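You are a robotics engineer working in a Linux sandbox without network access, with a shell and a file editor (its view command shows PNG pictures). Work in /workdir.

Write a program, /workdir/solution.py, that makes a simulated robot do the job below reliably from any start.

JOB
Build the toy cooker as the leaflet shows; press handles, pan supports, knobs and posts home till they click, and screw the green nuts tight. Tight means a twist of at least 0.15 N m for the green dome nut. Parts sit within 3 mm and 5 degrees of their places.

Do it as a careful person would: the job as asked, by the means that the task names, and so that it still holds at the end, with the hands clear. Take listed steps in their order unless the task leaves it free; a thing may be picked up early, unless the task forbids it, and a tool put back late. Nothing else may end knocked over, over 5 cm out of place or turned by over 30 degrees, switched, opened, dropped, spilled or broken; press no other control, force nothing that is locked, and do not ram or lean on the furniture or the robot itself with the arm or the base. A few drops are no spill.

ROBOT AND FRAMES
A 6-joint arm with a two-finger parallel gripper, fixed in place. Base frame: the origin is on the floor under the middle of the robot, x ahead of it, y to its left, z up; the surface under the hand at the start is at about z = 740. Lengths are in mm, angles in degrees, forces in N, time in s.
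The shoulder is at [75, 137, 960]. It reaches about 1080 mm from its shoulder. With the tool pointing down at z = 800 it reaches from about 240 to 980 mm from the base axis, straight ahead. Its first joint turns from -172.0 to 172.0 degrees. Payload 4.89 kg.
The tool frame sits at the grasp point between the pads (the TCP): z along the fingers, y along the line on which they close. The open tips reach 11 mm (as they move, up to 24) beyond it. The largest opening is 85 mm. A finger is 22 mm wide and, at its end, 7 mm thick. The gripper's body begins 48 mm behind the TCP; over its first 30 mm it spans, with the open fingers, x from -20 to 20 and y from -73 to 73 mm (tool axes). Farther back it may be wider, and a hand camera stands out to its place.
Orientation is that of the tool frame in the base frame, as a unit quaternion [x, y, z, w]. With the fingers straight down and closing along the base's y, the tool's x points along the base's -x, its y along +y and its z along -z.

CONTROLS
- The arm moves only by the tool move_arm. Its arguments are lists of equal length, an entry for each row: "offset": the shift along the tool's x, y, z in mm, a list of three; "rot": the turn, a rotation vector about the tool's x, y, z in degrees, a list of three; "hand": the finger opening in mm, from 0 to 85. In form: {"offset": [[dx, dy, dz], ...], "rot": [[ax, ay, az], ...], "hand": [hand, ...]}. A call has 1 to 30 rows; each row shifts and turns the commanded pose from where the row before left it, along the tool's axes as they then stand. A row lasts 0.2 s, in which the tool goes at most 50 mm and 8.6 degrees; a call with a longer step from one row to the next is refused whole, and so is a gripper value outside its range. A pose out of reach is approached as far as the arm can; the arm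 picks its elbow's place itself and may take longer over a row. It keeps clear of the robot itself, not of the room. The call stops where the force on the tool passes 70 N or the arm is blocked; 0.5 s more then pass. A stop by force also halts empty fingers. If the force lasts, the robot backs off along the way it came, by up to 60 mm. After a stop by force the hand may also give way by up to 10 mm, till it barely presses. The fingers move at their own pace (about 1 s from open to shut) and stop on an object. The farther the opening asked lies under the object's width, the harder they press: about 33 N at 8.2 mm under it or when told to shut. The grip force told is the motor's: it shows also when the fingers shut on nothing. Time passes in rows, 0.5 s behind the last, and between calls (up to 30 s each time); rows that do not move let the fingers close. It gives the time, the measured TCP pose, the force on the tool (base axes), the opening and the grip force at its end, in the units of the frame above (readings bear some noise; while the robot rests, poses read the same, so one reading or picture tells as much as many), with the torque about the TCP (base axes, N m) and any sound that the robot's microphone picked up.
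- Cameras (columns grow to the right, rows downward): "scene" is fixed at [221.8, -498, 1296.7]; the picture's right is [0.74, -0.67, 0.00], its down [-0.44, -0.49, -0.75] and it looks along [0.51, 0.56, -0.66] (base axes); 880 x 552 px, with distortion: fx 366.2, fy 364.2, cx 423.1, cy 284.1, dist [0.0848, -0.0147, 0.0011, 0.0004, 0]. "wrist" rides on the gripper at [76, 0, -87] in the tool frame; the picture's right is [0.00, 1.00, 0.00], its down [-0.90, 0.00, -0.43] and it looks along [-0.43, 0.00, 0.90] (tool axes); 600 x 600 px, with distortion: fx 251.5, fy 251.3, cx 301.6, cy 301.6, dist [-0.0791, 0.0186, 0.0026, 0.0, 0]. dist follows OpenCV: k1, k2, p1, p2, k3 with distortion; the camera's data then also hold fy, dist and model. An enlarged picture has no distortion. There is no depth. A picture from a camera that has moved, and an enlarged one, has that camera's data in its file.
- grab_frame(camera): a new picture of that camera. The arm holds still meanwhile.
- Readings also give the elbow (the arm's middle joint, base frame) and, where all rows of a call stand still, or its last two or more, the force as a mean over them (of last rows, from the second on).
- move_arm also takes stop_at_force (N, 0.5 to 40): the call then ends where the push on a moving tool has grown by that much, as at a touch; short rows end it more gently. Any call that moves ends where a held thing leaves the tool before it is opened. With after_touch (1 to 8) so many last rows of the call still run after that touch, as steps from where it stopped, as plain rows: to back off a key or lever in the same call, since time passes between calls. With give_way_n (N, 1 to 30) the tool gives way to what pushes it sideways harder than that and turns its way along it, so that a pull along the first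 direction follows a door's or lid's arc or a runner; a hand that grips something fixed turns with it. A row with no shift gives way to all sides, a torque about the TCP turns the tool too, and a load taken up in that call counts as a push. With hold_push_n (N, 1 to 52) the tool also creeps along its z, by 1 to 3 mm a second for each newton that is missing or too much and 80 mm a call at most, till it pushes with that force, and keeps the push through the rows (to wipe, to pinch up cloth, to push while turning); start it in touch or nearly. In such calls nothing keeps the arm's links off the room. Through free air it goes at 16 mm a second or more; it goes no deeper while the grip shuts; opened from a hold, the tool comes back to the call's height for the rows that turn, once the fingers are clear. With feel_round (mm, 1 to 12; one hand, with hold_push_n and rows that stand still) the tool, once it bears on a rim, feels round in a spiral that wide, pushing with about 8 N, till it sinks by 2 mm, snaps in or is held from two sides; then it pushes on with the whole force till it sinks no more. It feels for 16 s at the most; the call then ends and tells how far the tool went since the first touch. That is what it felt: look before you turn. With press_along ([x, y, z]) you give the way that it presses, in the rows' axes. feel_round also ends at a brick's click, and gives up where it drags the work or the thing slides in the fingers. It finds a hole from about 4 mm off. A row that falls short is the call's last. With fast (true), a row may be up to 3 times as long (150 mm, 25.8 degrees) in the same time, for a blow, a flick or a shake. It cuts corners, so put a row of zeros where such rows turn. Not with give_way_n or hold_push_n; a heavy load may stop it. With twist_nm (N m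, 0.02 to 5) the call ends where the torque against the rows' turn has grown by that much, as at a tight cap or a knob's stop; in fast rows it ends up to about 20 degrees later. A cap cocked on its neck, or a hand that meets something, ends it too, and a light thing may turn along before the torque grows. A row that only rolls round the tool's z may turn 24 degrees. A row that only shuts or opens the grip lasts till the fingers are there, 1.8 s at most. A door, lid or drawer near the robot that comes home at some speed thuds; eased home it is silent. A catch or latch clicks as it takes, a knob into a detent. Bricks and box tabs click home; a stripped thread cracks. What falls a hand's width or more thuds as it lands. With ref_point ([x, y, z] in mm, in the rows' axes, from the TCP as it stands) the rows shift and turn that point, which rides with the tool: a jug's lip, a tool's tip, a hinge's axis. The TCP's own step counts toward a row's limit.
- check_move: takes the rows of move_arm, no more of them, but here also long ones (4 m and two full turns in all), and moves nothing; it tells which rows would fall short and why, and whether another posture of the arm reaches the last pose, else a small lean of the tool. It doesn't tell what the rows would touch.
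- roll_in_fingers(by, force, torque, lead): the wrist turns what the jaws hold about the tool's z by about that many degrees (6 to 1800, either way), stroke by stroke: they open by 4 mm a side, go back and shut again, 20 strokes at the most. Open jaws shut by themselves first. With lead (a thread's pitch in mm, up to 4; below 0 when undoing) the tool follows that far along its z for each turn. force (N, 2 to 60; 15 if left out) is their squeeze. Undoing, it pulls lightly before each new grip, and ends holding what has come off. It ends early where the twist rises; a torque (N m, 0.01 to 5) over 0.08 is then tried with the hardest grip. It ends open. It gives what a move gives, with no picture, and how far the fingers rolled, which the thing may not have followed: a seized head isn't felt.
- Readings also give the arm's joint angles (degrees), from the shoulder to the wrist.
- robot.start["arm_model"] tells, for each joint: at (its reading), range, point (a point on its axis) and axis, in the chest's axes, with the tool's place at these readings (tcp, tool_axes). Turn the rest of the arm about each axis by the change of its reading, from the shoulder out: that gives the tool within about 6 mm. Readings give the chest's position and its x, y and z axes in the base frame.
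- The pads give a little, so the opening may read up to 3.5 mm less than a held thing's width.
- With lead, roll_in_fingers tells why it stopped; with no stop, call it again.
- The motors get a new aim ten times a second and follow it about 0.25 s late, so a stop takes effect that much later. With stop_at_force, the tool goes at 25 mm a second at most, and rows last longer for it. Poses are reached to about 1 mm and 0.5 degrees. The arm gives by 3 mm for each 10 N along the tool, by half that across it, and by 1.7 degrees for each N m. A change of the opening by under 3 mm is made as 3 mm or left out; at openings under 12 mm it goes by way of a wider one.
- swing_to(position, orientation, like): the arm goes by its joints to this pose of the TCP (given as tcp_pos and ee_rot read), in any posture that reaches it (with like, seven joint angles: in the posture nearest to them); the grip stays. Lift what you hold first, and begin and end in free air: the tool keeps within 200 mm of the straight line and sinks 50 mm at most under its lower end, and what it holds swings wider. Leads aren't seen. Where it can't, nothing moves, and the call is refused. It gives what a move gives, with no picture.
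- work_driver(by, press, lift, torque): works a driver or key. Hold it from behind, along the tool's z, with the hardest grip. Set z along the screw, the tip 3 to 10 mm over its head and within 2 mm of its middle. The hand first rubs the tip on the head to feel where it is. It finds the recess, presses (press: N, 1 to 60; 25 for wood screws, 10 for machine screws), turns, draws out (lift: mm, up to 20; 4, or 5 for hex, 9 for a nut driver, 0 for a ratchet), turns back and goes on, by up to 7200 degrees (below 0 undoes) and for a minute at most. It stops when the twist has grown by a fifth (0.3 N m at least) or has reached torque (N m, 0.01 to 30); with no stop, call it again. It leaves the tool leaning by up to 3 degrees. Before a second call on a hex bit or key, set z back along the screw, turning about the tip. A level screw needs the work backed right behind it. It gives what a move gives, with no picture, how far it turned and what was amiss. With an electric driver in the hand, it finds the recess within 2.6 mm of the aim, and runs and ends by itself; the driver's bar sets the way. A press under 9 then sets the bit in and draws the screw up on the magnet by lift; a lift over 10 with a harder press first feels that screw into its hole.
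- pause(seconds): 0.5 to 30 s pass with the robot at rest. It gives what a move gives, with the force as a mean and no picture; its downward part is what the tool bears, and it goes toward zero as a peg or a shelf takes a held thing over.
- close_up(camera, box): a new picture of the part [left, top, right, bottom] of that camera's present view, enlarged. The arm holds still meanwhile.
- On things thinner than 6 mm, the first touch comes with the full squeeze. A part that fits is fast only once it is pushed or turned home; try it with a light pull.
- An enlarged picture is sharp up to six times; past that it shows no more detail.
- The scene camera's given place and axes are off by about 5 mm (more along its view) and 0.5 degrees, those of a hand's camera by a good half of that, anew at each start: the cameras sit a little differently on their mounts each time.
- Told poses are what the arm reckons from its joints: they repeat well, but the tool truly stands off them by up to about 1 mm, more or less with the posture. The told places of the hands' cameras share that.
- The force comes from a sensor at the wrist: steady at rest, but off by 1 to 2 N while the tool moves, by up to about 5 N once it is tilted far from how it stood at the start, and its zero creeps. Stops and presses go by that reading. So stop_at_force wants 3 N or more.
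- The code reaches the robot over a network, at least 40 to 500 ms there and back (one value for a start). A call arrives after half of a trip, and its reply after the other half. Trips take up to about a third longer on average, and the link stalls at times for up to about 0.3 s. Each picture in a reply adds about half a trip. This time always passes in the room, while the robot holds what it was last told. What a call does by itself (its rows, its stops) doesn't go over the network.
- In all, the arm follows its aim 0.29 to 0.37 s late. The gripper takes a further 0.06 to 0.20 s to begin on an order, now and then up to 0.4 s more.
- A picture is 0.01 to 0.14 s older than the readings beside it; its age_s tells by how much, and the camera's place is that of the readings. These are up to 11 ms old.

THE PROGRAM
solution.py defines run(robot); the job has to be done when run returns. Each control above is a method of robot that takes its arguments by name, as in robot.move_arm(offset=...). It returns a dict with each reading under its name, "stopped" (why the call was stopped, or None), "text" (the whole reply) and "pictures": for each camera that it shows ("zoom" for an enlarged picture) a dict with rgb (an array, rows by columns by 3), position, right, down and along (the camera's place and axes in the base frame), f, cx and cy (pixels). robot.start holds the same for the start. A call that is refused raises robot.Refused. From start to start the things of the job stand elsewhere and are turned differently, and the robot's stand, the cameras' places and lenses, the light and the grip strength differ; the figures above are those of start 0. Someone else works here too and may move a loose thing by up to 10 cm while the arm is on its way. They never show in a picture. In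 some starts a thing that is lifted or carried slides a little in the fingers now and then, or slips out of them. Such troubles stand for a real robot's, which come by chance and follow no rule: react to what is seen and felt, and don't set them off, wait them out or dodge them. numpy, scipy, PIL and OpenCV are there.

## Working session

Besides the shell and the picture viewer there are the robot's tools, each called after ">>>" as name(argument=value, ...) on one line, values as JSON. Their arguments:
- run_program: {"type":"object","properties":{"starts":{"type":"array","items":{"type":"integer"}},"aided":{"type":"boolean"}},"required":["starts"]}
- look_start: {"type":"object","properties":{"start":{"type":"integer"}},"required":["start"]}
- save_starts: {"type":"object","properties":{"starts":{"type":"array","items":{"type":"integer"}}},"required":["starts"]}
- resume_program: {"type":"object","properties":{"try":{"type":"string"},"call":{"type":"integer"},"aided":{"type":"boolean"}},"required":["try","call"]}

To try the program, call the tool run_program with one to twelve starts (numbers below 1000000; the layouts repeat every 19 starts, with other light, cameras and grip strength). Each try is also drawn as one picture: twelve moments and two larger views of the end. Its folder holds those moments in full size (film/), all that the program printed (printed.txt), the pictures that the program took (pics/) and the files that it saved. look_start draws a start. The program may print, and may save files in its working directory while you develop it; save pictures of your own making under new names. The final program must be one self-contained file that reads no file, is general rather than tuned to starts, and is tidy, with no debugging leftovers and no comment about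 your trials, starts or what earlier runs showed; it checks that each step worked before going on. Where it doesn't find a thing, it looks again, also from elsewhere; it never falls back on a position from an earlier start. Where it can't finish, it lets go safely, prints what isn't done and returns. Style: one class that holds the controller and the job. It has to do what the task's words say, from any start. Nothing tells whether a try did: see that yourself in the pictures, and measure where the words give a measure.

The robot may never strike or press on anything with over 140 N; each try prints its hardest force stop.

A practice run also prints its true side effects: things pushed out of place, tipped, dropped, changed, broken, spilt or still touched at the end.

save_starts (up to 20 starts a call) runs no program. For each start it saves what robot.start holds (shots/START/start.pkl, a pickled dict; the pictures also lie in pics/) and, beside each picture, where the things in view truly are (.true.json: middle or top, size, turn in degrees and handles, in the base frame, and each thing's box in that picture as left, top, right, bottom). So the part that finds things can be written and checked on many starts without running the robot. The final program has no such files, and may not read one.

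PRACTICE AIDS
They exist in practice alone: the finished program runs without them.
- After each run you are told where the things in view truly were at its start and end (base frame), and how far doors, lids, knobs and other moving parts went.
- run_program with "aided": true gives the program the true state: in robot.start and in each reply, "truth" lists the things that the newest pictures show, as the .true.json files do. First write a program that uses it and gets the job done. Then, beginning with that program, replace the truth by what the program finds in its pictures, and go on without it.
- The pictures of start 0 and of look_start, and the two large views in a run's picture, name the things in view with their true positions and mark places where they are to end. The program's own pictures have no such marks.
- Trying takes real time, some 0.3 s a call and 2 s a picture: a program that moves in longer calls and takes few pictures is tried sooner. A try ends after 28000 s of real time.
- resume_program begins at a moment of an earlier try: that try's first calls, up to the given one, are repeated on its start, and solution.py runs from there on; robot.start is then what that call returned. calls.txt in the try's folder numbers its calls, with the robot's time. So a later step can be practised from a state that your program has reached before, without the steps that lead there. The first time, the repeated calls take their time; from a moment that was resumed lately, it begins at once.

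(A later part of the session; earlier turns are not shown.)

>>> run_program(starts=[0,1,2,4,8,17])

```text
start 0: the program ran to its end; ended at 1106 s after 402 calls; force stops 0; side effects: none; picture: runs/016_start0/film.png
truly, at the start (base frame, mm): toy cooker body middle [676.0, -76.0, 779.0], turned -170.0 degrees; toy sink middle [742.0, 265.0, 756.0], turned -180.0 degrees; toy spout middle [518.0, -406.0, 748.0], turned -18.0 degrees; toy hob ring middle [527.0, 236.0, 745.0], turned -129.0 degrees; toy hob ring middle [874.0, 402.0, 745.0], turned 128.0 degrees; tiled back panel middle [604.0, -284.0, 788.0], turned -8.0 degrees; blue top rail middle [713.0, 104.0, 745.0], turned 8.0 degrees; red tap handle middle [583.0, -537.0, 749.0], turned 152.0 degrees; blue tap handle middle [704.0, 177.0, 749.0], turned 171.0 degrees; toy pan support middle [674.0, -479.0, 746.0], turned -21.0 degrees; toy cooker knob middle [826.0, 325.0, 749.0], turned 18.0 degrees; grooved post middle [597.0, -334.0, 807.0], turned -98.0 degrees; green dome nut middle [608.0, -425.0, 752.0], turned -90.0 degrees; toy pan support middle [771.0, -544.0, 746.0], turned -129.0 degrees; toy cooker knob middle [528.0, 320.0, 749.0], turned -115.0 degrees; grooved post middle [508.0, -321.0, 807.0], turned -98.0 degrees
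truly, at the end (base frame, mm): toy cooker body middle [676.0, -77.0, 779.0], turned -170.0 degrees; toy sink middle [754.0, -28.0, 798.0], turned -170.0 degrees; toy spout middle [761.0, -71.0, 822.0], turned -170.0 degrees; toy hob ring middle [571.0, -107.0, 805.0], turned -148.0 degrees; toy hob ring middle [646.0, -94.0, 805.0], turned 92.0 degrees; tiled back panel middle [689.0, -153.0, 844.0], turned 10.0 degrees; blue top rail middle [690.0, -153.0, 895.0], turned 10.0 degrees; red tap handle middle [806.0, -79.0, 809.0], turned 178.0 degrees; blue tap handle middle [721.0, -94.0, 809.0], turned 42.0 degrees; toy pan support middle [645.0, -94.0, 817.0], turned 10.0 degrees; toy cooker knob middle [632.0, -21.0, 809.0], turned -32.0 degrees; grooved post middle [819.0, -130.0, 846.0], turned 10.0 degrees; green dome nut middle [819.0, -130.0, 913.0], turned -81.0 degrees; toy pan support middle [571.0, -107.0, 817.0], turned -80.0 degrees; toy cooker knob middle [559.0, -34.0, 809.0], turned -169.0 degrees; grooved post middle [559.0, -176.0, 846.0], turned 11.0 degrees
Setback at the support: the support is in the fingers' way
end at 1105.9 cpu 37

start 1: the program ran to its end; ended at 1367 s after 448 calls; force stops 0; side effects: none; picture: runs/016_start1/film.png
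truly, at the start (base frame, mm): toy cooker body middle [660.0, 30.0, 779.0], turned 61.0 degrees; toy sink middle [743.0, 262.0, 756.0], turned -175.0 degrees; toy spout middle [767.0, -523.0, 748.0], turned 130.0 degrees; toy hob ring middle [876.0, 168.0, 745.0], turned 151.0 degrees; toy hob ring middle [701.0, 362.0, 745.0], turned 87.0 degrees; tiled back panel middle [748.0, -199.0, 788.0], turned -4.0 degrees; blue top rail middle [812.0, 502.0, 745.0], turned -10.0 degrees; red tap handle middle [553.0, -448.0, 749.0], turned 136.0 degrees; blue tap handle middle [860.0, 405.0, 749.0], turned 99.0 degrees; toy pan support middle [924.0, -340.0, 746.0], turned 49.0 degrees; toy cooker knob middle [933.0, 287.0, 749.0], turned -51.0 degrees; grooved post middle [745.0, -249.0, 807.0], turned -94.0 degrees; green dome nut middle [803.0, -452.0, 752.0], turned -175.0 degrees; toy pan support middle [665.0, -348.0, 746.0], turned 156.0 degrees; toy cooker knob middle [550.0, 374.0, 749.0], turned 73.0 degrees; grooved post middle [655.0, -243.0, 807.0], turned -94.0 degrees
truly, at the end (base frame, mm): toy cooker body middle [660.0, 30.0, 779.0], turned 60.0 degrees; toy sink middle [649.0, -60.0, 798.0], turned -120.0 degrees; toy spout middle [610.0, -38.0, 822.0], turned 61.0 degrees; toy hob ring middle [666.0, 65.0, 805.0], turned 150.0 degrees; toy hob ring middle [703.0, 131.0, 805.0], turned 87.0 degrees; tiled back panel middle [593.0, 70.0, 844.0], turned 60.0 degrees; blue top rail middle [593.0, 69.0, 895.0], turned 60.0 degrees; red tap handle middle [575.0, -69.0, 809.0], turned -150.0 degrees; blue tap handle middle [617.0, 6.0, 809.0], turned 3.0 degrees; toy pan support middle [666.0, 65.0, 817.0], turned 61.0 degrees; toy cooker knob middle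 [730.0, 28.0, 809.0], turned -87.0 degrees; grooved post middle [527.0, -46.0, 846.0], turned 60.0 degrees; green dome nut middle [657.0, 184.0, 913.0], turned -139.0 degrees; toy pan support middle [703.0, 130.0, 817.0], turned 150.0 degrees; toy cooker knob middle [767.0, 94.0, 809.0], turned 44.0 degrees; grooved post middle [657.0, 184.0, 846.0], turned 60.0 degrees
Setback at the spout: the spout is not where it was
Setback at the panel: the panel is not where it was
end at 1366.2 cpu 51

start 2: the program ran to its end; ended at 1038 s after 388 calls; force stops 0; side effects: none; picture: runs/016_start2/film.png
truly, at the start (base frame, mm): toy cooker body middle [592.0, 20.0, 779.0], turned -90.0 degrees; toy sink middle [606.0, 429.0, 756.0], turned 60.0 degrees; toy spout middle [529.0, -426.0, 748.0], turned 118.0 degrees; toy hob ring middle [423.0, -26.0, 745.0], turned -149.0 degrees; toy hob ring middle [660.0, 540.0, 745.0], turned 134.0 degrees; tiled back panel middle [565.0, -210.0, 788.0], turned 0.0 degrees; blue top rail middle [552.0, 231.0, 745.0], turned -8.0 degrees; red tap handle middle [656.0, -390.0, 749.0], turned -125.0 degrees; blue tap handle middle [639.0, 315.0, 749.0], turned 92.0 degrees; toy pan support middle [764.0, -289.0, 746.0], turned 115.0 degrees; toy cooker knob middle [427.0, 62.0, 749.0], turned 32.0 degrees; grooved post middle [565.0, -260.0, 807.0], turned -90.0 degrees; green dome nut middle [765.0, -457.0, 752.0], turned -161.0 degrees; toy pan support middle [397.0, -128.0, 746.0], turned -111.0 degrees; toy cooker knob middle [505.0, 335.0, 749.0], turned 168.0 degrees; grooved post middle [475.0, -260.0, 807.0], turned -90.0 degrees
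truly, at the end (base frame, mm): toy cooker body middle [591.0, 20.0, 779.0], turned -90.0 degrees; toy sink middle [556.0, 105.0, 798.0], turned -91.0 degrees; toy spout middle [601.0, 104.0, 822.0], turned -88.0 degrees; toy hob ring middle [603.0, -13.0, 805.0], turned -135.0 degrees; toy hob ring middle [602.0, -88.0, 805.0], turned 43.0 degrees; tiled back panel middle [668.0, 21.0, 844.0], turned -90.0 degrees; blue top rail middle [668.0, 20.0, 895.0], turned -90.0 degrees; red tap handle middle [616.0, 148.0, 809.0], turned -34.0 degrees; blue tap handle middle [616.0, 62.0, 809.0], turned 31.0 degrees; toy pan support middle [602.0, -88.0, 817.0], turned 90.0 degrees; toy cooker knob middle [529.0, -13.0, 809.0], turned 31.0 degrees; grooved post middle [669.0, 152.0, 846.0], turned 90.0 degrees; green dome nut middle [669.0, 152.0, 913.0], turned -126.0 degrees; toy pan support middle [603.0, -13.0, 817.0], turned -90.0 degrees; toy cooker knob middle [528.0, -88.0, 809.0], turned 106.0 degrees; grooved post middle [668.0, -112.0, 846.0], turned -90.0 degrees
Setback at the nut: the nut did not go into its seat
end at 1038.0 cpu 32

start 4: the program ran to its end; ended at 1210 s after 402 calls; force stops 0; side effects: none; picture: runs/016_start4/film.png
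truly, at the start (base frame, mm): toy cooker body middle [707.0, 15.0, 779.0], turned -90.0 degrees; toy sink middle [755.0, 356.0, 756.0], turned 57.0 degrees; toy spout middle [872.0, -26.0, 748.0], turned -44.0 degrees; toy hob ring middle [660.0, 342.0, 745.0], turned -95.0 degrees; toy hob ring middle [916.0, 298.0, 745.0], turned -43.0 degrees; tiled back panel middle [742.0, -244.0, 788.0], turned -13.0 degrees; blue top rail middle [737.0, 205.0, 745.0], turned 1.0 degrees; red tap handle middle [524.0, -370.0, 749.0], turned -148.0 degrees; blue tap handle middle [754.0, 488.0, 749.0], turned -165.0 degrees; toy pan support middle [539.0, -276.0, 746.0], turned 174.0 degrees; toy cooker knob middle [558.0, 2.0, 749.0], turned 165.0 degrees; grooved post middle [731.0, -293.0, 807.0], turned -103.0 degrees; green dome nut middle [860.0, -105.0, 752.0], turned -116.0 degrees; toy pan support middle [622.0, -424.0, 746.0], turned 19.0 degrees; toy cooker knob middle [584.0, 371.0, 749.0], turned -129.0 degrees; grooved post middle [643.0, -273.0, 807.0], turned -103.0 degrees
truly, at the end (base frame, mm): toy cooker body middle [707.0, 15.0, 779.0], turned -90.0 degrees; toy sink middle [673.0, 100.0, 798.0], turned -91.0 degrees; toy spout middle [717.0, 100.0, 822.0], turned -91.0 degrees; toy hob ring middle [719.0, -93.0, 805.0], turned -155.0 degrees; toy hob ring middle [718.0, -19.0, 805.0], turned -73.0 degrees; tiled back panel middle [785.0, 15.0, 844.0], turned -90.0 degrees; blue top rail middle [785.0, 15.0, 895.0], turned -90.0 degrees; red tap handle middle [733.0, 143.0, 809.0], turned -60.0 degrees; blue tap handle middle [732.0, 57.0, 809.0], turned 119.0 degrees; toy pan support middle [718.0, -93.0, 817.0], turned 180.0 degrees; toy cooker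 knob middle [645.0, -18.0, 809.0], turned 150.0 degrees; grooved post middle [786.0, 146.0, 846.0], turned 89.0 degrees; green dome nut middle [786.0, 146.0, 913.0], turned -12.0 degrees; toy pan support middle [719.0, -18.0, 817.0], turned 0.0 degrees; toy cooker knob middle [644.0, -93.0, 809.0], turned -180.0 degrees; grooved post middle [784.0, -118.0, 846.0], turned -91.0 degrees
end at 1210.3 cpu 35

start 8: the program ran to its end; ended at 1340 s after 475 calls; force stops 0; side effects: none; picture: runs/016_start8/film.png
truly, at the start (base frame, mm): toy cooker body middle [774.0, -155.0, 779.0], turned -8.0 degrees; toy sink middle [886.0, 411.0, 756.0], turned -88.0 degrees; toy spout middle [929.0, -457.0, 748.0], turned -13.0 degrees; toy hob ring middle [865.0, 230.0, 745.0], turned 45.0 degrees; toy hob ring middle [672.0, 405.0, 745.0], turned 96.0 degrees; tiled back panel middle [776.0, -314.0, 788.0], turned 1.0 degrees; blue top rail middle [725.0, 112.0, 745.0], turned -8.0 degrees; red tap handle middle [591.0, -376.0, 749.0], turned 110.0 degrees; blue tap handle middle [1049.0, 294.0, 749.0], turned -105.0 degrees; toy pan support middle [673.0, -614.0, 746.0], turned -174.0 degrees; toy cooker knob middle [666.0, 12.0, 749.0], turned -153.0 degrees; grooved post middle [777.0, -364.0, 807.0], turned -89.0 degrees; green dome nut middle [910.0, -577.0, 752.0], turned -82.0 degrees; toy pan support middle [778.0, -523.0, 746.0], turned -3.0 degrees; toy cooker knob middle [701.0, 232.0, 749.0], turned -8.0 degrees; grooved post middle [687.0, -365.0, 807.0], turned -89.0 degrees
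truly, at the end (base frame, mm): toy cooker body middle [773.0, -155.0, 779.0], turned -8.0 degrees; toy sink middle [684.0, -178.0, 798.0], turned 172.0 degrees; toy spout middle [691.0, -134.0, 822.0], turned -7.0 degrees; toy hob ring middle [808.0, -148.0, 805.0], turned 22.0 degrees; toy hob ring middle [881.0, -158.0, 805.0], turned 43.0 degrees; tiled back panel middle [783.0, -78.0, 844.0], turned -8.0 degrees; blue top rail middle [784.0, -78.0, 895.0], turned -8.0 degrees; red tap handle middle [650.0, -112.0, 809.0], turned 82.0 degrees; blue tap handle middle [735.0, -124.0, 809.0], turned -83.0 degrees; toy pan support middle [882.0, -158.0, 817.0], turned 172.0 degrees; toy cooker knob middle [872.0, -231.0, 809.0], turned -130.0 degrees; grooved post middle [654.0, -59.0, 846.0], turned -8.0 degrees; green dome nut middle [654.0, -59.0, 913.0], turned -91.0 degrees; toy pan support middle [808.0, -148.0, 817.0], turned -8.0 degrees; toy cooker knob middle [797.0, -221.0, 809.0], turned -77.0 degrees; grooved post middle [915.0, -96.0, 846.0], turned -8.0 degrees
Setback at the spout: no room for the fingers at the spout
Setback at the blue handle: no room for the fingers at the blue handle
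Setback at the nut: no room for the fingers at the nut
end at 1339.8 cpu 49

start 17: the program ran to its end; ended at 1050 s after 382 calls; force stops 0; side effects: none; picture: runs/016_start17/film.png
truly, at the start (base frame, mm): toy cooker body middle [715.0, -100.0, 779.0], turned -90.0 degrees; toy sink middle [911.0, 166.0, 756.0], turned 15.0 degrees; toy spout middle [554.0, -177.0, 748.0], turned -144.0 degrees; toy hob ring middle [847.0, 373.0, 745.0], turned -63.0 degrees; toy hob ring middle [620.0, 234.0, 745.0], turned 9.0 degrees; tiled back panel middle [717.0, -329.0, 788.0], turned -3.0 degrees; blue top rail middle [686.0, 114.0, 745.0], turned -8.0 degrees; red tap handle middle [825.0, -457.0, 749.0], turned 15.0 degrees; blue tap handle middle [832.0, 211.0, 749.0], turned 17.0 degrees; toy pan support middle [862.0, -206.0, 746.0], turned 61.0 degrees; toy cooker knob middle [869.0, 41.0, 749.0], turned 117.0 degrees; grooved post middle [714.0, -379.0, 807.0], turned -93.0 degrees; green dome nut middle [742.0, -466.0, 752.0], turned 148.0 degrees; toy pan support middle [613.0, -467.0, 746.0], turned -12.0 degrees; toy cooker knob middle [663.0, 336.0, 749.0], turned -12.0 degrees; grooved post middle [624.0, -375.0, 807.0], turned -93.0 degrees
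truly, at the end (base frame, mm): toy cooker body middle [715.0, -100.0, 779.0], turned -90.0 degrees; toy sink middle [679.0, -14.0, 798.0], turned -89.0 degrees; toy spout middle [724.0, -14.0, 822.0], turned -90.0 degrees; toy hob ring middle [727.0, -208.0, 805.0], turned -138.0 degrees; toy hob ring middle [727.0, -133.0, 805.0], turned -36.0 degrees; tiled back panel middle [792.0, -99.0, 844.0], turned -90.0 degrees; blue top rail middle [793.0, -99.0, 895.0], turned -90.0 degrees; red tap handle middle [740.0, 29.0, 809.0], turned 120.0 degrees; blue tap handle middle [740.0, -57.0, 809.0], turned -29.0 degrees; toy pan support middle [727.0, -208.0, 817.0], turned 0.0 degrees; toy cooker knob middle [653.0, -208.0, 809.0], turned 86.0 degrees; grooved post middle [792.0, 33.0, 846.0], turned -90.0 degrees; green dome nut middle [792.0, 33.0, 913.0], turned 173.0 degrees; toy pan support middle [727.0, -133.0, 817.0], turned 0.0 degrees; toy cooker knob middle [653.0, -133.0, 809.0], turned -57.0 degrees; grooved post middle [793.0, -231.0, 846.0], turned -90.0 degrees
Setback at the post: the post did not go into its seat
Setback at the post: the post did not go into its seat
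end at 1050.0 cpu 36
```

```bash
cd /workdir; for s in 0 1 2 4 8 17; do echo "=== $s"; grep -n -B4 -A1 -E "SETBACK" runs/016_start$s/log.txt | cut -c1-230; grep -B1 "WOULD" runs/016_start$s/log.txt | grep -v -E "WOULD|^--" | cut -c1-200; done
```

```text
=== 0
76-[143 303] sits ring [0.65 0.2  0.34] share 0.98
77-[143 303] ===== 6 support
78-[145 308] look support [0.31 0.42 0.   0.   0.   0.24] share 0.71
79-[147 312] stopped short [ 0.16  0.43  7.84  0.25 -0.03 -0.11]
80:[148 314] SETBACK the support is in the fingers' way
81-[162 338] locate body [0.65, 0.24] [([677.4, -76.5], -169.8, 0.65, 954), ([677.4, -76.6], 10.2, 0.34, -656), ([677.4, -76.6], -169.8, 0.65, 987)]
[318 646] sits panel [0.35 0.01 0.6 ] share 0.24
=== 1
27-[38 100] pressed off [ 0.1  -0.45 -0.27  0.03 -0.22  0.02] F [-4.2, 1.7, 11.1] M [-0.05, 0.06, 0.0] w 57.6 clicks 0 
28-[42 107] sits sink [0.66 0.57 0.86] share 0.83
29-[42 107] ===== 1 spout
30-[44 113] look spout [-2.29  0.31 -0.   -0.    0.   -0.43] share 0.33
31:[44 113] SETBACK the spout is not where it was
32-[58 143] locate body [0.81, 0.28] [([659.8, 30.9], 60.2, 0.49, 31), ([659.8, 31.0], 60.2, 0.48, 8), ([659.8, 31.0], -119.8, 0.29, -571)]
--
169-[320 754] pressed off [-0.43 -0.45 -0.93 -0.1   0.18 -0.01] F [-2.7, -0.6, 13.3] M [0.01, 0.15, 0.0] w 20.0 clicks 8 
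170-[324 761] sits post [0.78 0.22 0.66] share 0.70
171-[324 761] ===== 12 panel
172-[326 766] look panel [ 0.   -0.18  0.    0.    0.    0.  ] share 0.00
173:[326 766] SETBACK the panel is not where it was
174-[340 796] locate body [0.58, 0.18] [([660.2, 31.4], 60.2, 0.47, 29), ([660.2, 31.4], 60.2, 0.45, 26), ([660.2, 31.4], -119.8, 0.31, -1220)]
=== 2
171-[362 841] above off [-0.01  0.71 12.42 -0.03 -0.09  0.04] F [1.5, 1.5, 0.6] M [-0.24, 0.2, 0.03] w 25.2 clicks 8 
172-[363 842] down off [-0.09  0.19  7.31 -0.09 -0.19  0.04] F [1.7, 0.3, 1.7] M [-0.23, 0.15, 0.01] w 25.2 clicks 8 stopped in row 4: the force on
173-[364 844] pushed off [-0.11  0.1   7.31 -0.09 -0.19  0.04] F [0.9, 0.9, 7.9] M [-0.19, 0.24, 0.0] w 25.2 clicks 8 
174-[365 850] felt off [-1.3  -0.31  7.19 -0.24 -0.63 -0.56] F [1.5, 0.9, 2.1] M [-0.19, 0.19, 0.02] w 25.2 clicks 8 stopped in row 4: it sank and 
175:[366 852] SETBACK the nut did not go into its seat
176-[368 854] load nut (array([-0.68,  0.04,  0.32,  0.15, -0.  , -0.03]), 0.75, 94) (array([-2.16,  0.03,  2.05,  0.16,  3.61,  0.04]), 0.76, 99)
[45 94] sits sink [0.98 3.24 0.83] share 0.91
=== 4
=== 8
31-[52 121] pressed off [-0.02  0.31 -0.27  0.04  0.3  -0.4 ] F [-0.2, 1.4, 6.3] M [-0.21, 0.07, 0.01] w 57.8 clicks 0 
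32-[56 128] sits sink [1.36 1.22 2.26] share 0.91
33-[56 128] ===== 1 spout
34-[58 134] look spout [ 6.69 -0.5  -0.   -0.    0.    5.28] share 0.58
35:[58 134] SETBACK no room for the fingers at the spout
36-[72 163] locate body [0.77, 0.28] [([772.4, -156.6], -8.4, 0.76, 604), ([772.3, -156.6], -8.4, 0.71, 568), ([772.3, -156.6], 171.6, 0.38, -373)]
--
76-[131 300] sits red handle [ 0.21 -1.08  0.4 ] share 1.00
77-[135 309] top press 20 -0.8029146116234642 [-4.5, 2.0, 21.1] 1
78-[137 313] ===== 3 blue handle
79-[139 319] look blue handle [2.3  2.25 0.   0.   0.   0.04] share 0.99
80:[139 319] SETBACK no room for the fingers at the blue handle
81-[154 352] locate body [0.76, 0.27] [([772.3, -156.3], -8.4, 0.76, 708), ([772.2, -156.4], -8.4, 0.76, 711), ([772.2, -156.3], 171.6, 0.36, -434)]
--
201-[388 853] pressed off [-0.76 -0.06 -0.2  -0.13  0.14  0.14] F [-2.2, 0.7, 8.6] M [-0.02, -0.07, 0.01] w 33.8 clicks 8 
202-[392 859] sits rail [0.4  0.45 0.67] share 0.98
203-[392 859] ===== 14 nut
204-[394 865] look nut [ 4.95 -1.49  0.    0.    0.   -1.16] share 0.99
205:[394 865] SETBACK no room for the fingers at the nut
206-[408 894] locate body [0.38, 0.15] [([772.0, -156.0], -8.3, 0.77, 1004), ([772.1, -155.9], 171.7, 0.49, -1309), ([772.1, -156.1], -8.3, 0.77, 1040)]
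[374 823] sits panel [0.04 0.1  0.12] share 0.00
=== 17
118-[228 442] above off [-0.07  0.02 19.27  0.08  0.08 -0.23] F [0.2, -0.2, -2.0] M [0.03, 0.05, 0.02] w 20.0 clicks 6 
119-[229 443] down off [-0.37 -0.28 10.87  0.08  0.08 -0.23] F [-0.7, -0.2, -0.5] M [0.03, 0.0, 0.01] w 20.0 clicks 6 stopped in row 6: the force on
120-[230 445] pushed off [-0.36 -0.27 10.27  0.16 -0.   -0.07] F [-1.3, -0.4, 8.6] M [0.11, 0.19, 0.02] w 20.0 clicks 6 
121-[231 462] felt off [-4.66 -0.09  9.17 -0.   -0.   -2.18] F [-1.2, -0.4, 7.5] M [0.06, 0.11, 0.01] w 20.0 clicks 6 
122:[232 464] SETBACK the post did not go into its seat
123-[234 465] load post (array([ 0.82,  0.27,  0.04, -0.01,  0.3 , -0.06]), 0.12, 0) (array([ 1.72,  0.36,  1.6 , -0.07,  4.67,  0.02]), 0.26, 10)
--
125-[239 471] above off [ 0.43  0.04 18.58 -0.08 -0.24 -0.26] F [-3.7, -3.5, 25.6] M [-0.01, 0.29, 0.03] w 20.0 clicks 6 
126-[240 473] down off [ 1.13 -0.06 11.48 -0.08 -0.24 -0.26] F [0.8, -0.4, -0.3] M [0.05, 0.16, 0.01] w 20.0 clicks 6 stopped in row 5: the force on
127-[241 475] pushed off [ 1.75  0.95 10.78 -0.   -0.32 -0.1 ] F [-1.2, -0.8, 7.6] M [0.17, 0.17, 0.03] w 20.0 clicks 6 
128-[242 492] felt off [ 2.6   0.27  9.98  0.16 -0.   -0.26] F [-2.5, -2.4, 6.1] M [-0.05, 0.26, 0.01] w 20.0 clicks 6 
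129:[243 493] SETBACK the post did not go into its seat
130-[245 495] load post (array([ 1.35,  0.34,  0.35,  0.01,  0.12, -0.06]), 0.46, 83) (array([ 1.07,  0.3 , -3.79,  0.04,  1.62,  0.08]), 0.66, 101)
[309 620] sits panel [ 0.08 -0.02  0.23] share 0.00
```

```bash
cd /workdir; cat runs/016_start4/log.txt | cut -c1-210 | sed -n '14,200p' | grep -v -E "above|grip " | head -120
```

```text
[24 50] sink [0.82, 0.49, 0.45] [([754.0, 356.0], 58, 1.47)]
[24 50] support [0.76, 0.73] [([538.0, -276.0], 83, 1.59), ([621.0, -424.0], 20, 1.23)]
[24 50] spout [0.84, 0.64, 0.56] [([897.0, -36.0], -41, 1.58), ([1109.0, -632.0], 55, 0.64), ([1112.0, 632.0], 125, 0.56)]
[24 50] knob [0.84, 0.83] [([584.0, 371.0], 0, 1.75), ([558.0, 1.0], 0, 1.73)]
[24 50] red handle [0.81] [([523.0, -369.0], 0, 1.79)]
[24 50] blue handle [0.83] [([753.0, 487.0], 0, 1.71)]
[24 50] nut [0.84, 0.8] [([692.0, -510.0], 0, 1.82), ([857.0, -105.0], 0, 1.66)]
[26 65] look sink [-0.37 -0.54  0.    0.    0.   -1.01] share 0.54
[33 83] load sink (array([-0.93,  0.27,  1.26,  0.09,  1.71, -0.52]), 0.83, 246) (array([-1.61,  0.95, -0.94, -0.04,  6.  ,  0.38]), 0.59, 165)
[34 83] body [ 0.2  -0.39  0.13  0.    0.    0.03] share 0.99
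[37 90] down off [-0.01  0.43 -0.56  0.08  0.09 -0.2 ] F [0.3, -0.2, -0.5] M [0.0, 0.03, 0.02] w 57.7 clicks 0 stopped in row 10: the force o
[38 92] pressed off [ 0.17  0.71 -1.26 -0.08  0.25 -0.04] F [-2.5, -0.4, 7.8] M [-0.02, -0.13, 0.16] w 57.7 clicks 0 
[42 98] sits sink [0.61 1.89 2.6 ] share 0.73
[42 98] ===== 1 spout
[44 104] look spout [ 1.94  0.57 -0.   -0.   -0.   -1.12] share 0.44
[51 120] load spout (array([ 0.56, -0.01,  0.53, -1.33,  3.41, -0.47]), 0.67, 174) (array([ 0.56, -0.05,  0.5 , -1.32,  3.7 , -0.55]), 0.68, 180)
[53 125] laid -0.8605519653332294 stopped in row 10: the force on the tool changed by as much as was asked; the commanded pose now lies on the row's line, as far along as the tool got [0.5, -0.7, 0.3]
[58 141] look spout [ 0.7  -0.76 -0.    0.   -0.    0.82] share 0.58
[65 158] load spout (array([-1.12,  0.31, -0.22,  0.04, -1.34,  0.7 ]), 0.67, 115) (array([-1.29,  0.28, -1.39, -0.57,  2.57,  0.34]), 0.84, 144)
[66 158] body [-0.44  0.32 -0.33  0.    0.    0.03] share 0.96
[68 163] down off [ 0.37  0.08 13.5   0.01  0.14 -0.01] F [1.3, 3.9, 0.6] M [-0.35, 0.07, -0.12] w 18.9 clicks 0 stopped in row 4: the force on
[69 165] pushed off [ 0.28 -0.22  2.4   0.01  0.14 -0.01] F [2.1, 3.1, 1.6] M [-0.2, 0.13, -0.22] w 18.9 clicks 0 
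[70 167] pressed off [ 0.26  0.08 -0.94 -0.03 -0.04  0.06] F [0.8, 2.6, 8.7] M [-0.32, 0.26, -0.3] w 18.9 clicks 0 
[74 174] sits spout [0.21 1.16 0.27] share 0.69
[74 174] ===== 2 red handle
[76 180] look red handle [ 0.62 -0.08  0.    0.    0.   -0.2 ] share 1.00
[83 198] load red handle (array([ 0.05,  0.03,  0.12, -0.11,  0.1 , -0.03]), 0.99, 158) (array([-0.07,  0.04,  0.26, -0.09,  0.45, -0.07]), 0.99, 156)
[84 198] body [ 0.12 -0.13  0.13  0.    0.   -0.02] share 0.92
[86 203] down off [-0.06  0.22  1.06 -0.04  0.16 -0.02] F [0.6, -0.8, 0.4] M [0.11, 0.06, 0.03] w 23.3 clicks 0 stopped in row 7: the force on
[87 205] pressed off [ 0.1  -0.26  0.26  0.    0.06  0.08] F [-4.3, -0.7, 14.8] M [0.1, 0.07, 0.01] w 23.3 clicks 0 
[91 211] sits red handle [ 0.5  -0.99  0.19] share 0.90
[95 221] top press 20 -0.09426245654969989 [-4.9, -0.8, 19.1] 0
[96 223] top press 35 -0.8942624565496544 [-8.7, -1.5, 33.9] 1
[98 226] ===== 3 blue handle
[100 231] look blue handle [0.05 0.52 0.   0.   0.   1.23] share 1.00
[107 248] load blue handle (array([-0.31, -0.  ,  0.21, -0.08,  0.4 ,  0.03]), 0.94, 149) (array([-0.63,  0.02,  0.61, -0.06,  1.53,  0.02]), 0.98, 156)
[108 248] body [ 0.17  0.18  0.15  0.    0.   -0.04] share 0.99
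[110 252] down off [-0.09  0.13  1.21 -0.13 -0.19 -0.03] F [0.1, -0.4, 1.3] M [0.04, 0.0, 0.02] w 23.3 clicks 1 stopped in row 7: the force on
[111 255] pressed off [-0.01  0.36  0.81 -0.04 -0.26 -0.03] F [-2.9, 0.1, 13.7] M [0.0, 0.07, 0.03] w 23.3 clicks 1 
[115 261] sits blue handle [ 0.71 -1.37  0.41] share 1.00
[119 270] top press 20 -0.14224609235725438 [-4.9, 0.3, 19.9] 0
[120 272] top press 35 -1.1422460923572544 [-8.9, 1.0, 33.4] 1
[122 276] ===== 4 ring
[124 280] look ring [0.98 0.58 0.   0.   0.   0.36] share 1.00
[131 297] load ring (array([-0.38, -0.02,  0.63, -0.08,  0.37, -0.01]), 0.97, 344) (array([-0.45, -0.02,  0.73, -0.08,  0.4 ,  0.03]), 0.97, 342)
[132 297] body [ 0.21  0.21 -0.05  0.    0.    0.01] share 0.99
[134 302] down off [-0.54 -0.17 -0.36 -0.15  0.08  0.15] F [-0.2, -0.1, 0.5] M [0.02, -0.14, 0.0] w 55.1 clicks 2 stopped in row 10: the force o
[135 304] pressed off [-0.44 -0.06 -0.56 -0.21 -0.07  0.03] F [-1.7, 0.0, 6.2] M [0.09, -0.05, 0.0] w 55.1 clicks 2 
[139 311] sits ring [0.2  0.28 0.42] share 0.91
[139 311] ===== 5 ring
[141 316] look ring [0.58 0.11 0.   0.   0.   0.32] share 0.99
[148 333] load ring (array([ 0.21, -0.02,  0.46,  0.2 ,  0.33, -0.08]), 0.96, 349) (array([ 0.17, -0.02,  0.5 ,  0.21,  0.34, -0.11]), 0.95, 344)
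[149 333] body [-0.17  0.26  0.15  0.    0.   -0.01] share 0.97
[152 340] down off [ 0.22  0.59 -0.53 -0.   -0.09 -0.02] F [-0.4, -0.1, -0.8] M [0.0, -0.1, 0.0] w 55.9 clicks 2 stopped in row 11: the force o
[153 342] pressed off [ 0.18  0.73 -1.23 -0.   -0.09 -0.02] F [-2.7, 0.3, 7.4] M [0.09, -0.1, -0.03] w 55.9 clicks 2 
[157 349] sits ring [1.04 0.17 0.44] share 0.85
[157 349] ===== 6 support
[159 353] look support [ 0.58 -0.01  0.    0.    0.   -0.98] share 0.77
[166 370] load support (array([-0.39, -0.03,  0.  , -0.03, -0.07,  0.08]), 0.62, 95) (array([-1.14,  0.02,  1.01, -0.01, -0.09,  0.08]), 0.63, 99)
[167 370] body [ 0.03 -0.28 -0.07  0.    0.   -0.  ] share 0.98
[169 375] down off [-0.01  0.02  1.69  0.22 -0.05  0.18] F [0.0, -0.5, 1.0] M [0.12, -0.01, 0.01] w 29.6 clicks 2 stopped in row 7: the force on
[170 378] pressed off [-0.18  0.35  0.49  0.07 -0.12  0.18] F [-3.1, 0.1, 13.2] M [0.13, 0.11, 0.02] w 29.6 clicks 3 
[174 384] sits support [0.27 0.67 0.53] share 0.55
[174 384] ===== 7 support
[176 389] look support [ 0.65 -0.87  0.    0.    0.    0.4 ] share 0.88
[183 405] load support (array([-0.4 , -0.01,  0.31, -0.12,  0.31,  0.15]), 0.56, 72) (array([-0.68,  0.02,  0.71, -0.15,  0.39,  0.18]), 0.56, 74)
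[184 405] body [-0.03 -0.13 -0.1   0.    0.    0.  ] share 0.98
[187 411] down off [ 0.01 -0.2   0.89  0.14  0.31  0.25] F [0.4, -0.4, 1.5] M [0.08, 0.0, 0.04] w 29.6 clicks 3 stopped in row 7: the force on
[188 413] pressed off [-0.11 -0.39 -0.41 -0.05  0.14  0.25] F [-1.8, 0.4, 13.1] M [0.13, 0.12, 0.02] w 29.6 clicks 4 
[192 419] sits support [0.56 0.17 0.57] share 0.58
[192 419] ===== 8 knob
[194 424] look knob [ 0.57  0.2   0.    0.    0.   -1.44] share 1.00
[201 439] load knob (array([ 0.03,  0.01, -0.27, -0.  , -0.06,  0.02]), 0.92, 165) (array([ 0.2 ,  0.01, -0.5 ,  0.  , -0.2 , -0.03]), 0.92, 164)
[202 439] body [ 0.16 -0.06  0.21  0.    0.   -0.03] share 0.83
[208 450] down off [ 0.23  0.38  1.46 -0.01  0.05 -0.29] F [0.0, -0.5, 1.3] M [0.07, -0.05, 0.02] w 28.9 clicks 4 stopped in row 7: the force on
[209 452] pressed off [ 0.18  0.41  0.06  0.12 -0.05 -0.29] F [-3.1, 0.7, 14.3] M [0.07, 0.15, 0.02] w 28.9 clicks 5 
[213 458] sits knob [ 0.15 -0.02  0.49] share 0.95
[213 458] ===== 9 knob
[215 463] look knob [ 0.08 -0.3   0.    0.    0.    1.55] share 0.99
[223 482] load knob (array([ 0.27, -0.01, -0.27, -0.01, -0.12,  0.01]), 0.93, 170) (array([ 0.52, -0.01, -0.61,  0.01, -0.43, -0.06]), 0.92, 169)
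[224 482] body [-0.12  0.27  0.04  0.    0.   -0.03] share 0.78
[233 497] down off [ 0.27  0.11  1.22 -0.31  0.19 -0.25] F [0.6, 0.5, 1.2] M [-0.05, 0.04, 0.0] w 29.2 clicks 5 stopped in row 7: the force on
[234 499] pressed off [ 0.14  0.04 -0.28 -0.15  0.17 -0.25] F [-2.4, 1.0, 13.3] M [0.09, 0.13, 0.01] w 29.2 clicks 6 
[238 506] sits knob [0.15 0.03 0.56] share 0.93
[238 506] ===== 10 post
[240 511] look post [ 0.13 -0.66  0.    0.    0.    0.28] share 0.86
[248 536] load post (array([-0.23, -0.07,  0.11,  0.2 , -0.1 , -0.13]), 0.91, 153) (array([-0.63, -0.05,  0.53,  0.21,  0.05, -0.11]), 0.93, 154)
[249 536] body [-0.1  -0.45  0.03  0.    0.    0.01] share 0.99
[251 541] down off [-0.24  0.47 13.21  0.28  0.02 -0.19] F [0.4, -0.3, 0.2] M [0.11, 0.09, 0.02] w 20.0 clicks 6 stopped in row 5: the force on
[252 543] pushed off [-0.24  0.57 13.21  0.28  0.02 -0.19] F [-0.9, -0.5, 7.6] M [0.12, 0.18, 0.04] w 20.0 clicks 6 
[253 546] felt off [-0.53  0.55 -0.39  0.2  -0.06 -0.19] F [0.4, -0.1, 0.7] M [0.01, 0.08, 0.01] w 20.0 clicks 6 stopped in row 4: it sank and 
[254 548] pressed off [-0.73  0.05 -1.49  0.2  -0.06 -0.03] F [-4.6, 0.8, 13.3] M [0.06, 0.21, 0.01] w 20.0 clicks 7 
[258 555] sits post [0.72 0.34 0.56] share 0.70
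[258 555] ===== 11 post
[261 568] look post [-0.03 -0.64  0.    0.    0.   -0.07] share 0.76
[269 586] load post (array([-0.16, -0.09, -0.08,  0.25,  0.21, -0.19]), 0.6, 92) (array([-0.09, -0.09, -0.25,  0.22, -0.06, -0.21]), 0.59, 91)
[270 586] body [-0.2   0.59 -0.22  0.    0.   -0.01] share 0.97
[274 594] down off [-0.05  0.19 -0.08  0.09 -0.05  0.12] F [0.0, 0.1, -0.2] M [-0.01, -0.01, 0.01] w 20.0 clicks 7 stopped in row 9: the force on
[275 596] pressed off [-0.56  0.2  -1.08  0.17  0.03  0.12] F [-3.1, 1.0, 13.4] M [0.06, 0.12, 0.0] w 20.0 clicks 8 
[279 603] sits post [ 0.64 -0.07  0.68] share 0.96
[279 603] ===== 12 panel
[281 608] look panel [ 1.07  0.34  0.    0.    0.   -0.11] share 0.97
[288 624] load panel (array([ 0.1 , -0.02, -0.  ,  0.04, -0.01, -0.02]), 0.91, 62) (array([ 0.25, -0.  ,  0.04,  0.06, -0.41, -0.02]), 0.9, 59)
[289 624] body [ 0.11 -0.76  0.1   0.    0.    0.01] share 0.83
[293 633] down off [-0.35 -0.59 82.98 -0.12  0.23  0.02] F [-0.3, -0.2, -0.9] M [0.02, -0.12, 0.01] w 4.8 clicks 8 
[294 639] further off [-0.31 -0.19 -0.47 -0.12  0.07  0.02] F [-0.1, -0.3, 0.2] M [0.04, -0.07, 0.01] w 4.8 clicks 8 stopped in row 24: the force o
[295 641] pressed off [-0.31 -0.23 -0.47 -0.28  0.07  0.02] F [-1.1, 0.1, 5.9] M [0.01, 0.04, 0.0] w 4.8 clicks 8 
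[299 647] sits panel [ 0.26 -0.04  0.3 ] share 0.98
[299 647] ===== 13 rail
[301 652] look rail [-0.48  0.65  0.    0.    0.    0.02] share 0.96
[308 666] load rail (array([ 0.05, -0.03,  0.08,  0.  , -0.13, -0.07]), 0.89, 32) (array([-0.16, -0.04,  0.42, -0.  , -0.14, -0.05]), 0.9, 34)
[310 671] laid -0.17494739729545472 stopped in row 9: the force on the tool changed by as much as was asked; the commanded pose now lies on the row's line, as far along as the tool got [0.0, -0.1, 0.1]
[314 679] look rail [ 1.43 -0.41  0.    0.    0.   -0.05] share 0.93
[321 696] load rail (array([-0.  , -0.32,  0.15,  0.01, -0.07,  0.08]), 0.52, 197) (array([ 1.05, -0.27,  0.85,  0.  ,  0.25,  0.05]), 0.56, 196)
[322 696] body [ 0.23 -0.2  -0.02  0.    0.   -0.04] share 0.89
[324 702] down off [ 0.03  0.22 10.26  0.07  0.17 -0.21] F [-0.4, 0.1, -0.5] M [0.02, -0.08, 0.05] w 34.0 clicks 8 
[325 704] further off [ 0.07  0.22 -0.13  0.07 -0.15 -0.21] F [-0.3, -0.1, 4.0] M [-0.09, 0.07, 0.02] w 34.0 clicks 8 
[326 706] pressed off [ 0.07  0.32 -0.13  0.07 -0.15 -0.21] F [-1.8, 0.0, 5.9] M [-0.05, 0.05, 0.05] w 34.0 clicks 8 
[330 712] sits rail [0.89 0.33 0.48] share 1.00
[330 712] ===== 14 nut
```

```bash
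cd /workdir; sed -n '112,150p' runs/016_start17/log.txt | cut -c1-230; python3 w/rec.py 016_start17 load,built,look post 4 380
```

```text
[216 418] sits knob [ 0.07 -0.03  0.86] share 0.94
[216 418] ===== 10 post
[218 422] look post [-0.1  -0.69  0.    0.    0.    0.25] share 0.63
[222 431] grip post lean 0 skew 0 off [ 0.08  0.   -1.59] width 20.0 force 37.5 [0.8, 0.5, -0.1]
[225 438] load post (array([ 0.92,  0.42,  0.18, -0.14,  0.51,  0.22]), 0.19, 18) (array([1.55, 0.32, 1.66, 0.08, 4.09, 0.07]), 0.17, -52)
[226 438] body [0.52 0.11 0.14 0.   0.   0.01] share 0.99
[228 442] above off [-0.07  0.02 19.27  0.08  0.08 -0.23] F [0.2, -0.2, -2.0] M [0.03, 0.05, 0.02] w 20.0 clicks 6 
[229 443] down off [-0.37 -0.28 10.87  0.08  0.08 -0.23] F [-0.7, -0.2, -0.5] M [0.03, 0.0, 0.01] w 20.0 clicks 6 stopped in row 6: the force on
[230 445] pushed off [-0.36 -0.27 10.27  0.16 -0.   -0.07] F [-1.3, -0.4, 8.6] M [0.11, 0.19, 0.02] w 20.0 clicks 6 
[231 462] felt off [-4.66 -0.09  9.17 -0.   -0.   -2.18] F [-1.2, -0.4, 7.5] M [0.06, 0.11, 0.01] w 20.0 clicks 6 
[232 464] SETBACK the post did not go into its seat
[234 465] load post (array([ 0.82,  0.27,  0.04, -0.01,  0.3 , -0.06]), 0.12, 0) (array([ 1.72,  0.36,  1.6 , -0.07,  4.67,  0.02]), 0.26, 10)
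[235 465] body [-0.2  -0.09  0.09  0.    0.    0.03] share 0.93
[239 471] above off [ 0.43  0.04 18.58 -0.08 -0.24 -0.26] F [-3.7, -3.5, 25.6] M [-0.01, 0.29, 0.03] w 20.0 clicks 6 
[240 473] down off [ 1.13 -0.06 11.48 -0.08 -0.24 -0.26] F [0.8, -0.4, -0.3] M [0.05, 0.16, 0.01] w 20.0 clicks 6 stopped in row 5: the force on
[241 475] pushed off [ 1.75  0.95 10.78 -0.   -0.32 -0.1 ] F [-1.2, -0.8, 7.6] M [0.17, 0.17, 0.03] w 20.0 clicks 6 
[242 492] felt off [ 2.6   0.27  9.98  0.16 -0.   -0.26] F [-2.5, -2.4, 6.1] M [-0.05, 0.26, 0.01] w 20.0 clicks 6 
[243 493] SETBACK the post did not go into its seat
[245 495] load post (array([ 1.35,  0.34,  0.35,  0.01,  0.12, -0.06]), 0.46, 83) (array([ 1.07,  0.3 , -3.79,  0.04,  1.62,  0.08]), 0.66, 101)
[246 495] body [-0.24 -0.06  0.07  0.    0.   -0.02] share 0.97
[247 497] above off [ 0.59  0.13 18.86  0.09 -0.21  0.3 ] F [0.1, 0.3, -1.2] M [-0.07, 0.05, 0.02] w 20.0 clicks 6 
[248 499] down off [ 0.19 -0.17  9.36  0.09 -0.21  0.3 ] F [1.0, -0.3, 0.1] M [0.04, 0.14, 0.02] w 20.0 clicks 6 stopped in row 6: the force on
[249 501] pushed off [ 0.32 -0.27  9.36  0.09 -0.37  0.3 ] F [-0.9, -0.7, 7.6] M [0.15, 0.24, 0.03] w 20.0 clicks 6 
[250 508] felt off [-4.09 -0.91 -5.45 -0.15  0.36 -0.02] F [1.0, 0.0, 0.3] M [0.03, 0.17, 0.0] w 20.0 clicks 6 stopped in row 4: it sank and 
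[251 510] pressed off [-4.08 -1.   -5.85 -0.07  0.28 -0.02] F [-1.3, 0.2, 13.9] M [0.07, 0.41, 0.02] w 20.0 clicks 6 
[255 516] sits post [ 1.43 -1.59  0.65] share 0.97
[259 524] top press 20 -2.0161795807874796 [-0.9, 2.4, 18.6] 1
[261 527] ===== 11 post
[273 548] locate body [0.58, 0.2] [([713.6, -99.5], -90.0, 0.76, 1168), ([713.6, -99.6], -90.0, 0.78, 1184), ([713.6, -99.7], 90.0, 0.51, -867)]
[273 548] locate leaflet [0.85, 0.36] [([921.9, -118.9], 1.1, 0.71, 287), ([921.9, -118.9], 1.1, 0.72, 289)]
[273 548] locate block [0.79, 0.28] [([714.3, -353.4], -2.5, 0.98, 520), ([714.3, -353.4], 177.5, 0.82, 121), ([714.3, -353.4], -2.5, 0.98, 527)]
[273 548] shows rail 0.95 23258
[273 548] shows nut 0.91 684
[273 548] shows nut 0.87 847
[275 555] look post [-0.59 -0.71  0.    0.    0.    0.18] share 0.65
[279 564] grip post lean 0 skew 0 off [-0.4   0.    0.91] width 20.0 force 35.8 [0.3, -0.2, -0.4]
[282 570] load post (array([ 0.01,  0.1 ,  0.03,  0.01, -0.17, -0.1 ]), 0.43, 61) (array([ 0.03,  0.1 ,  0.01,  0.01, -0.19, -0.1 ]), 0.43, 61)
[283 570] body [0.47 0.38 0.19 0.   0.   0.06] share 0.97
[284 571] above off [-0.06 -0.08 19.89  0.17  0.17 -0.07] F [-0.4, -0.6, -0.1] M [0.1, -0.03, 0.02] w 20.0 clicks 7 
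8
```

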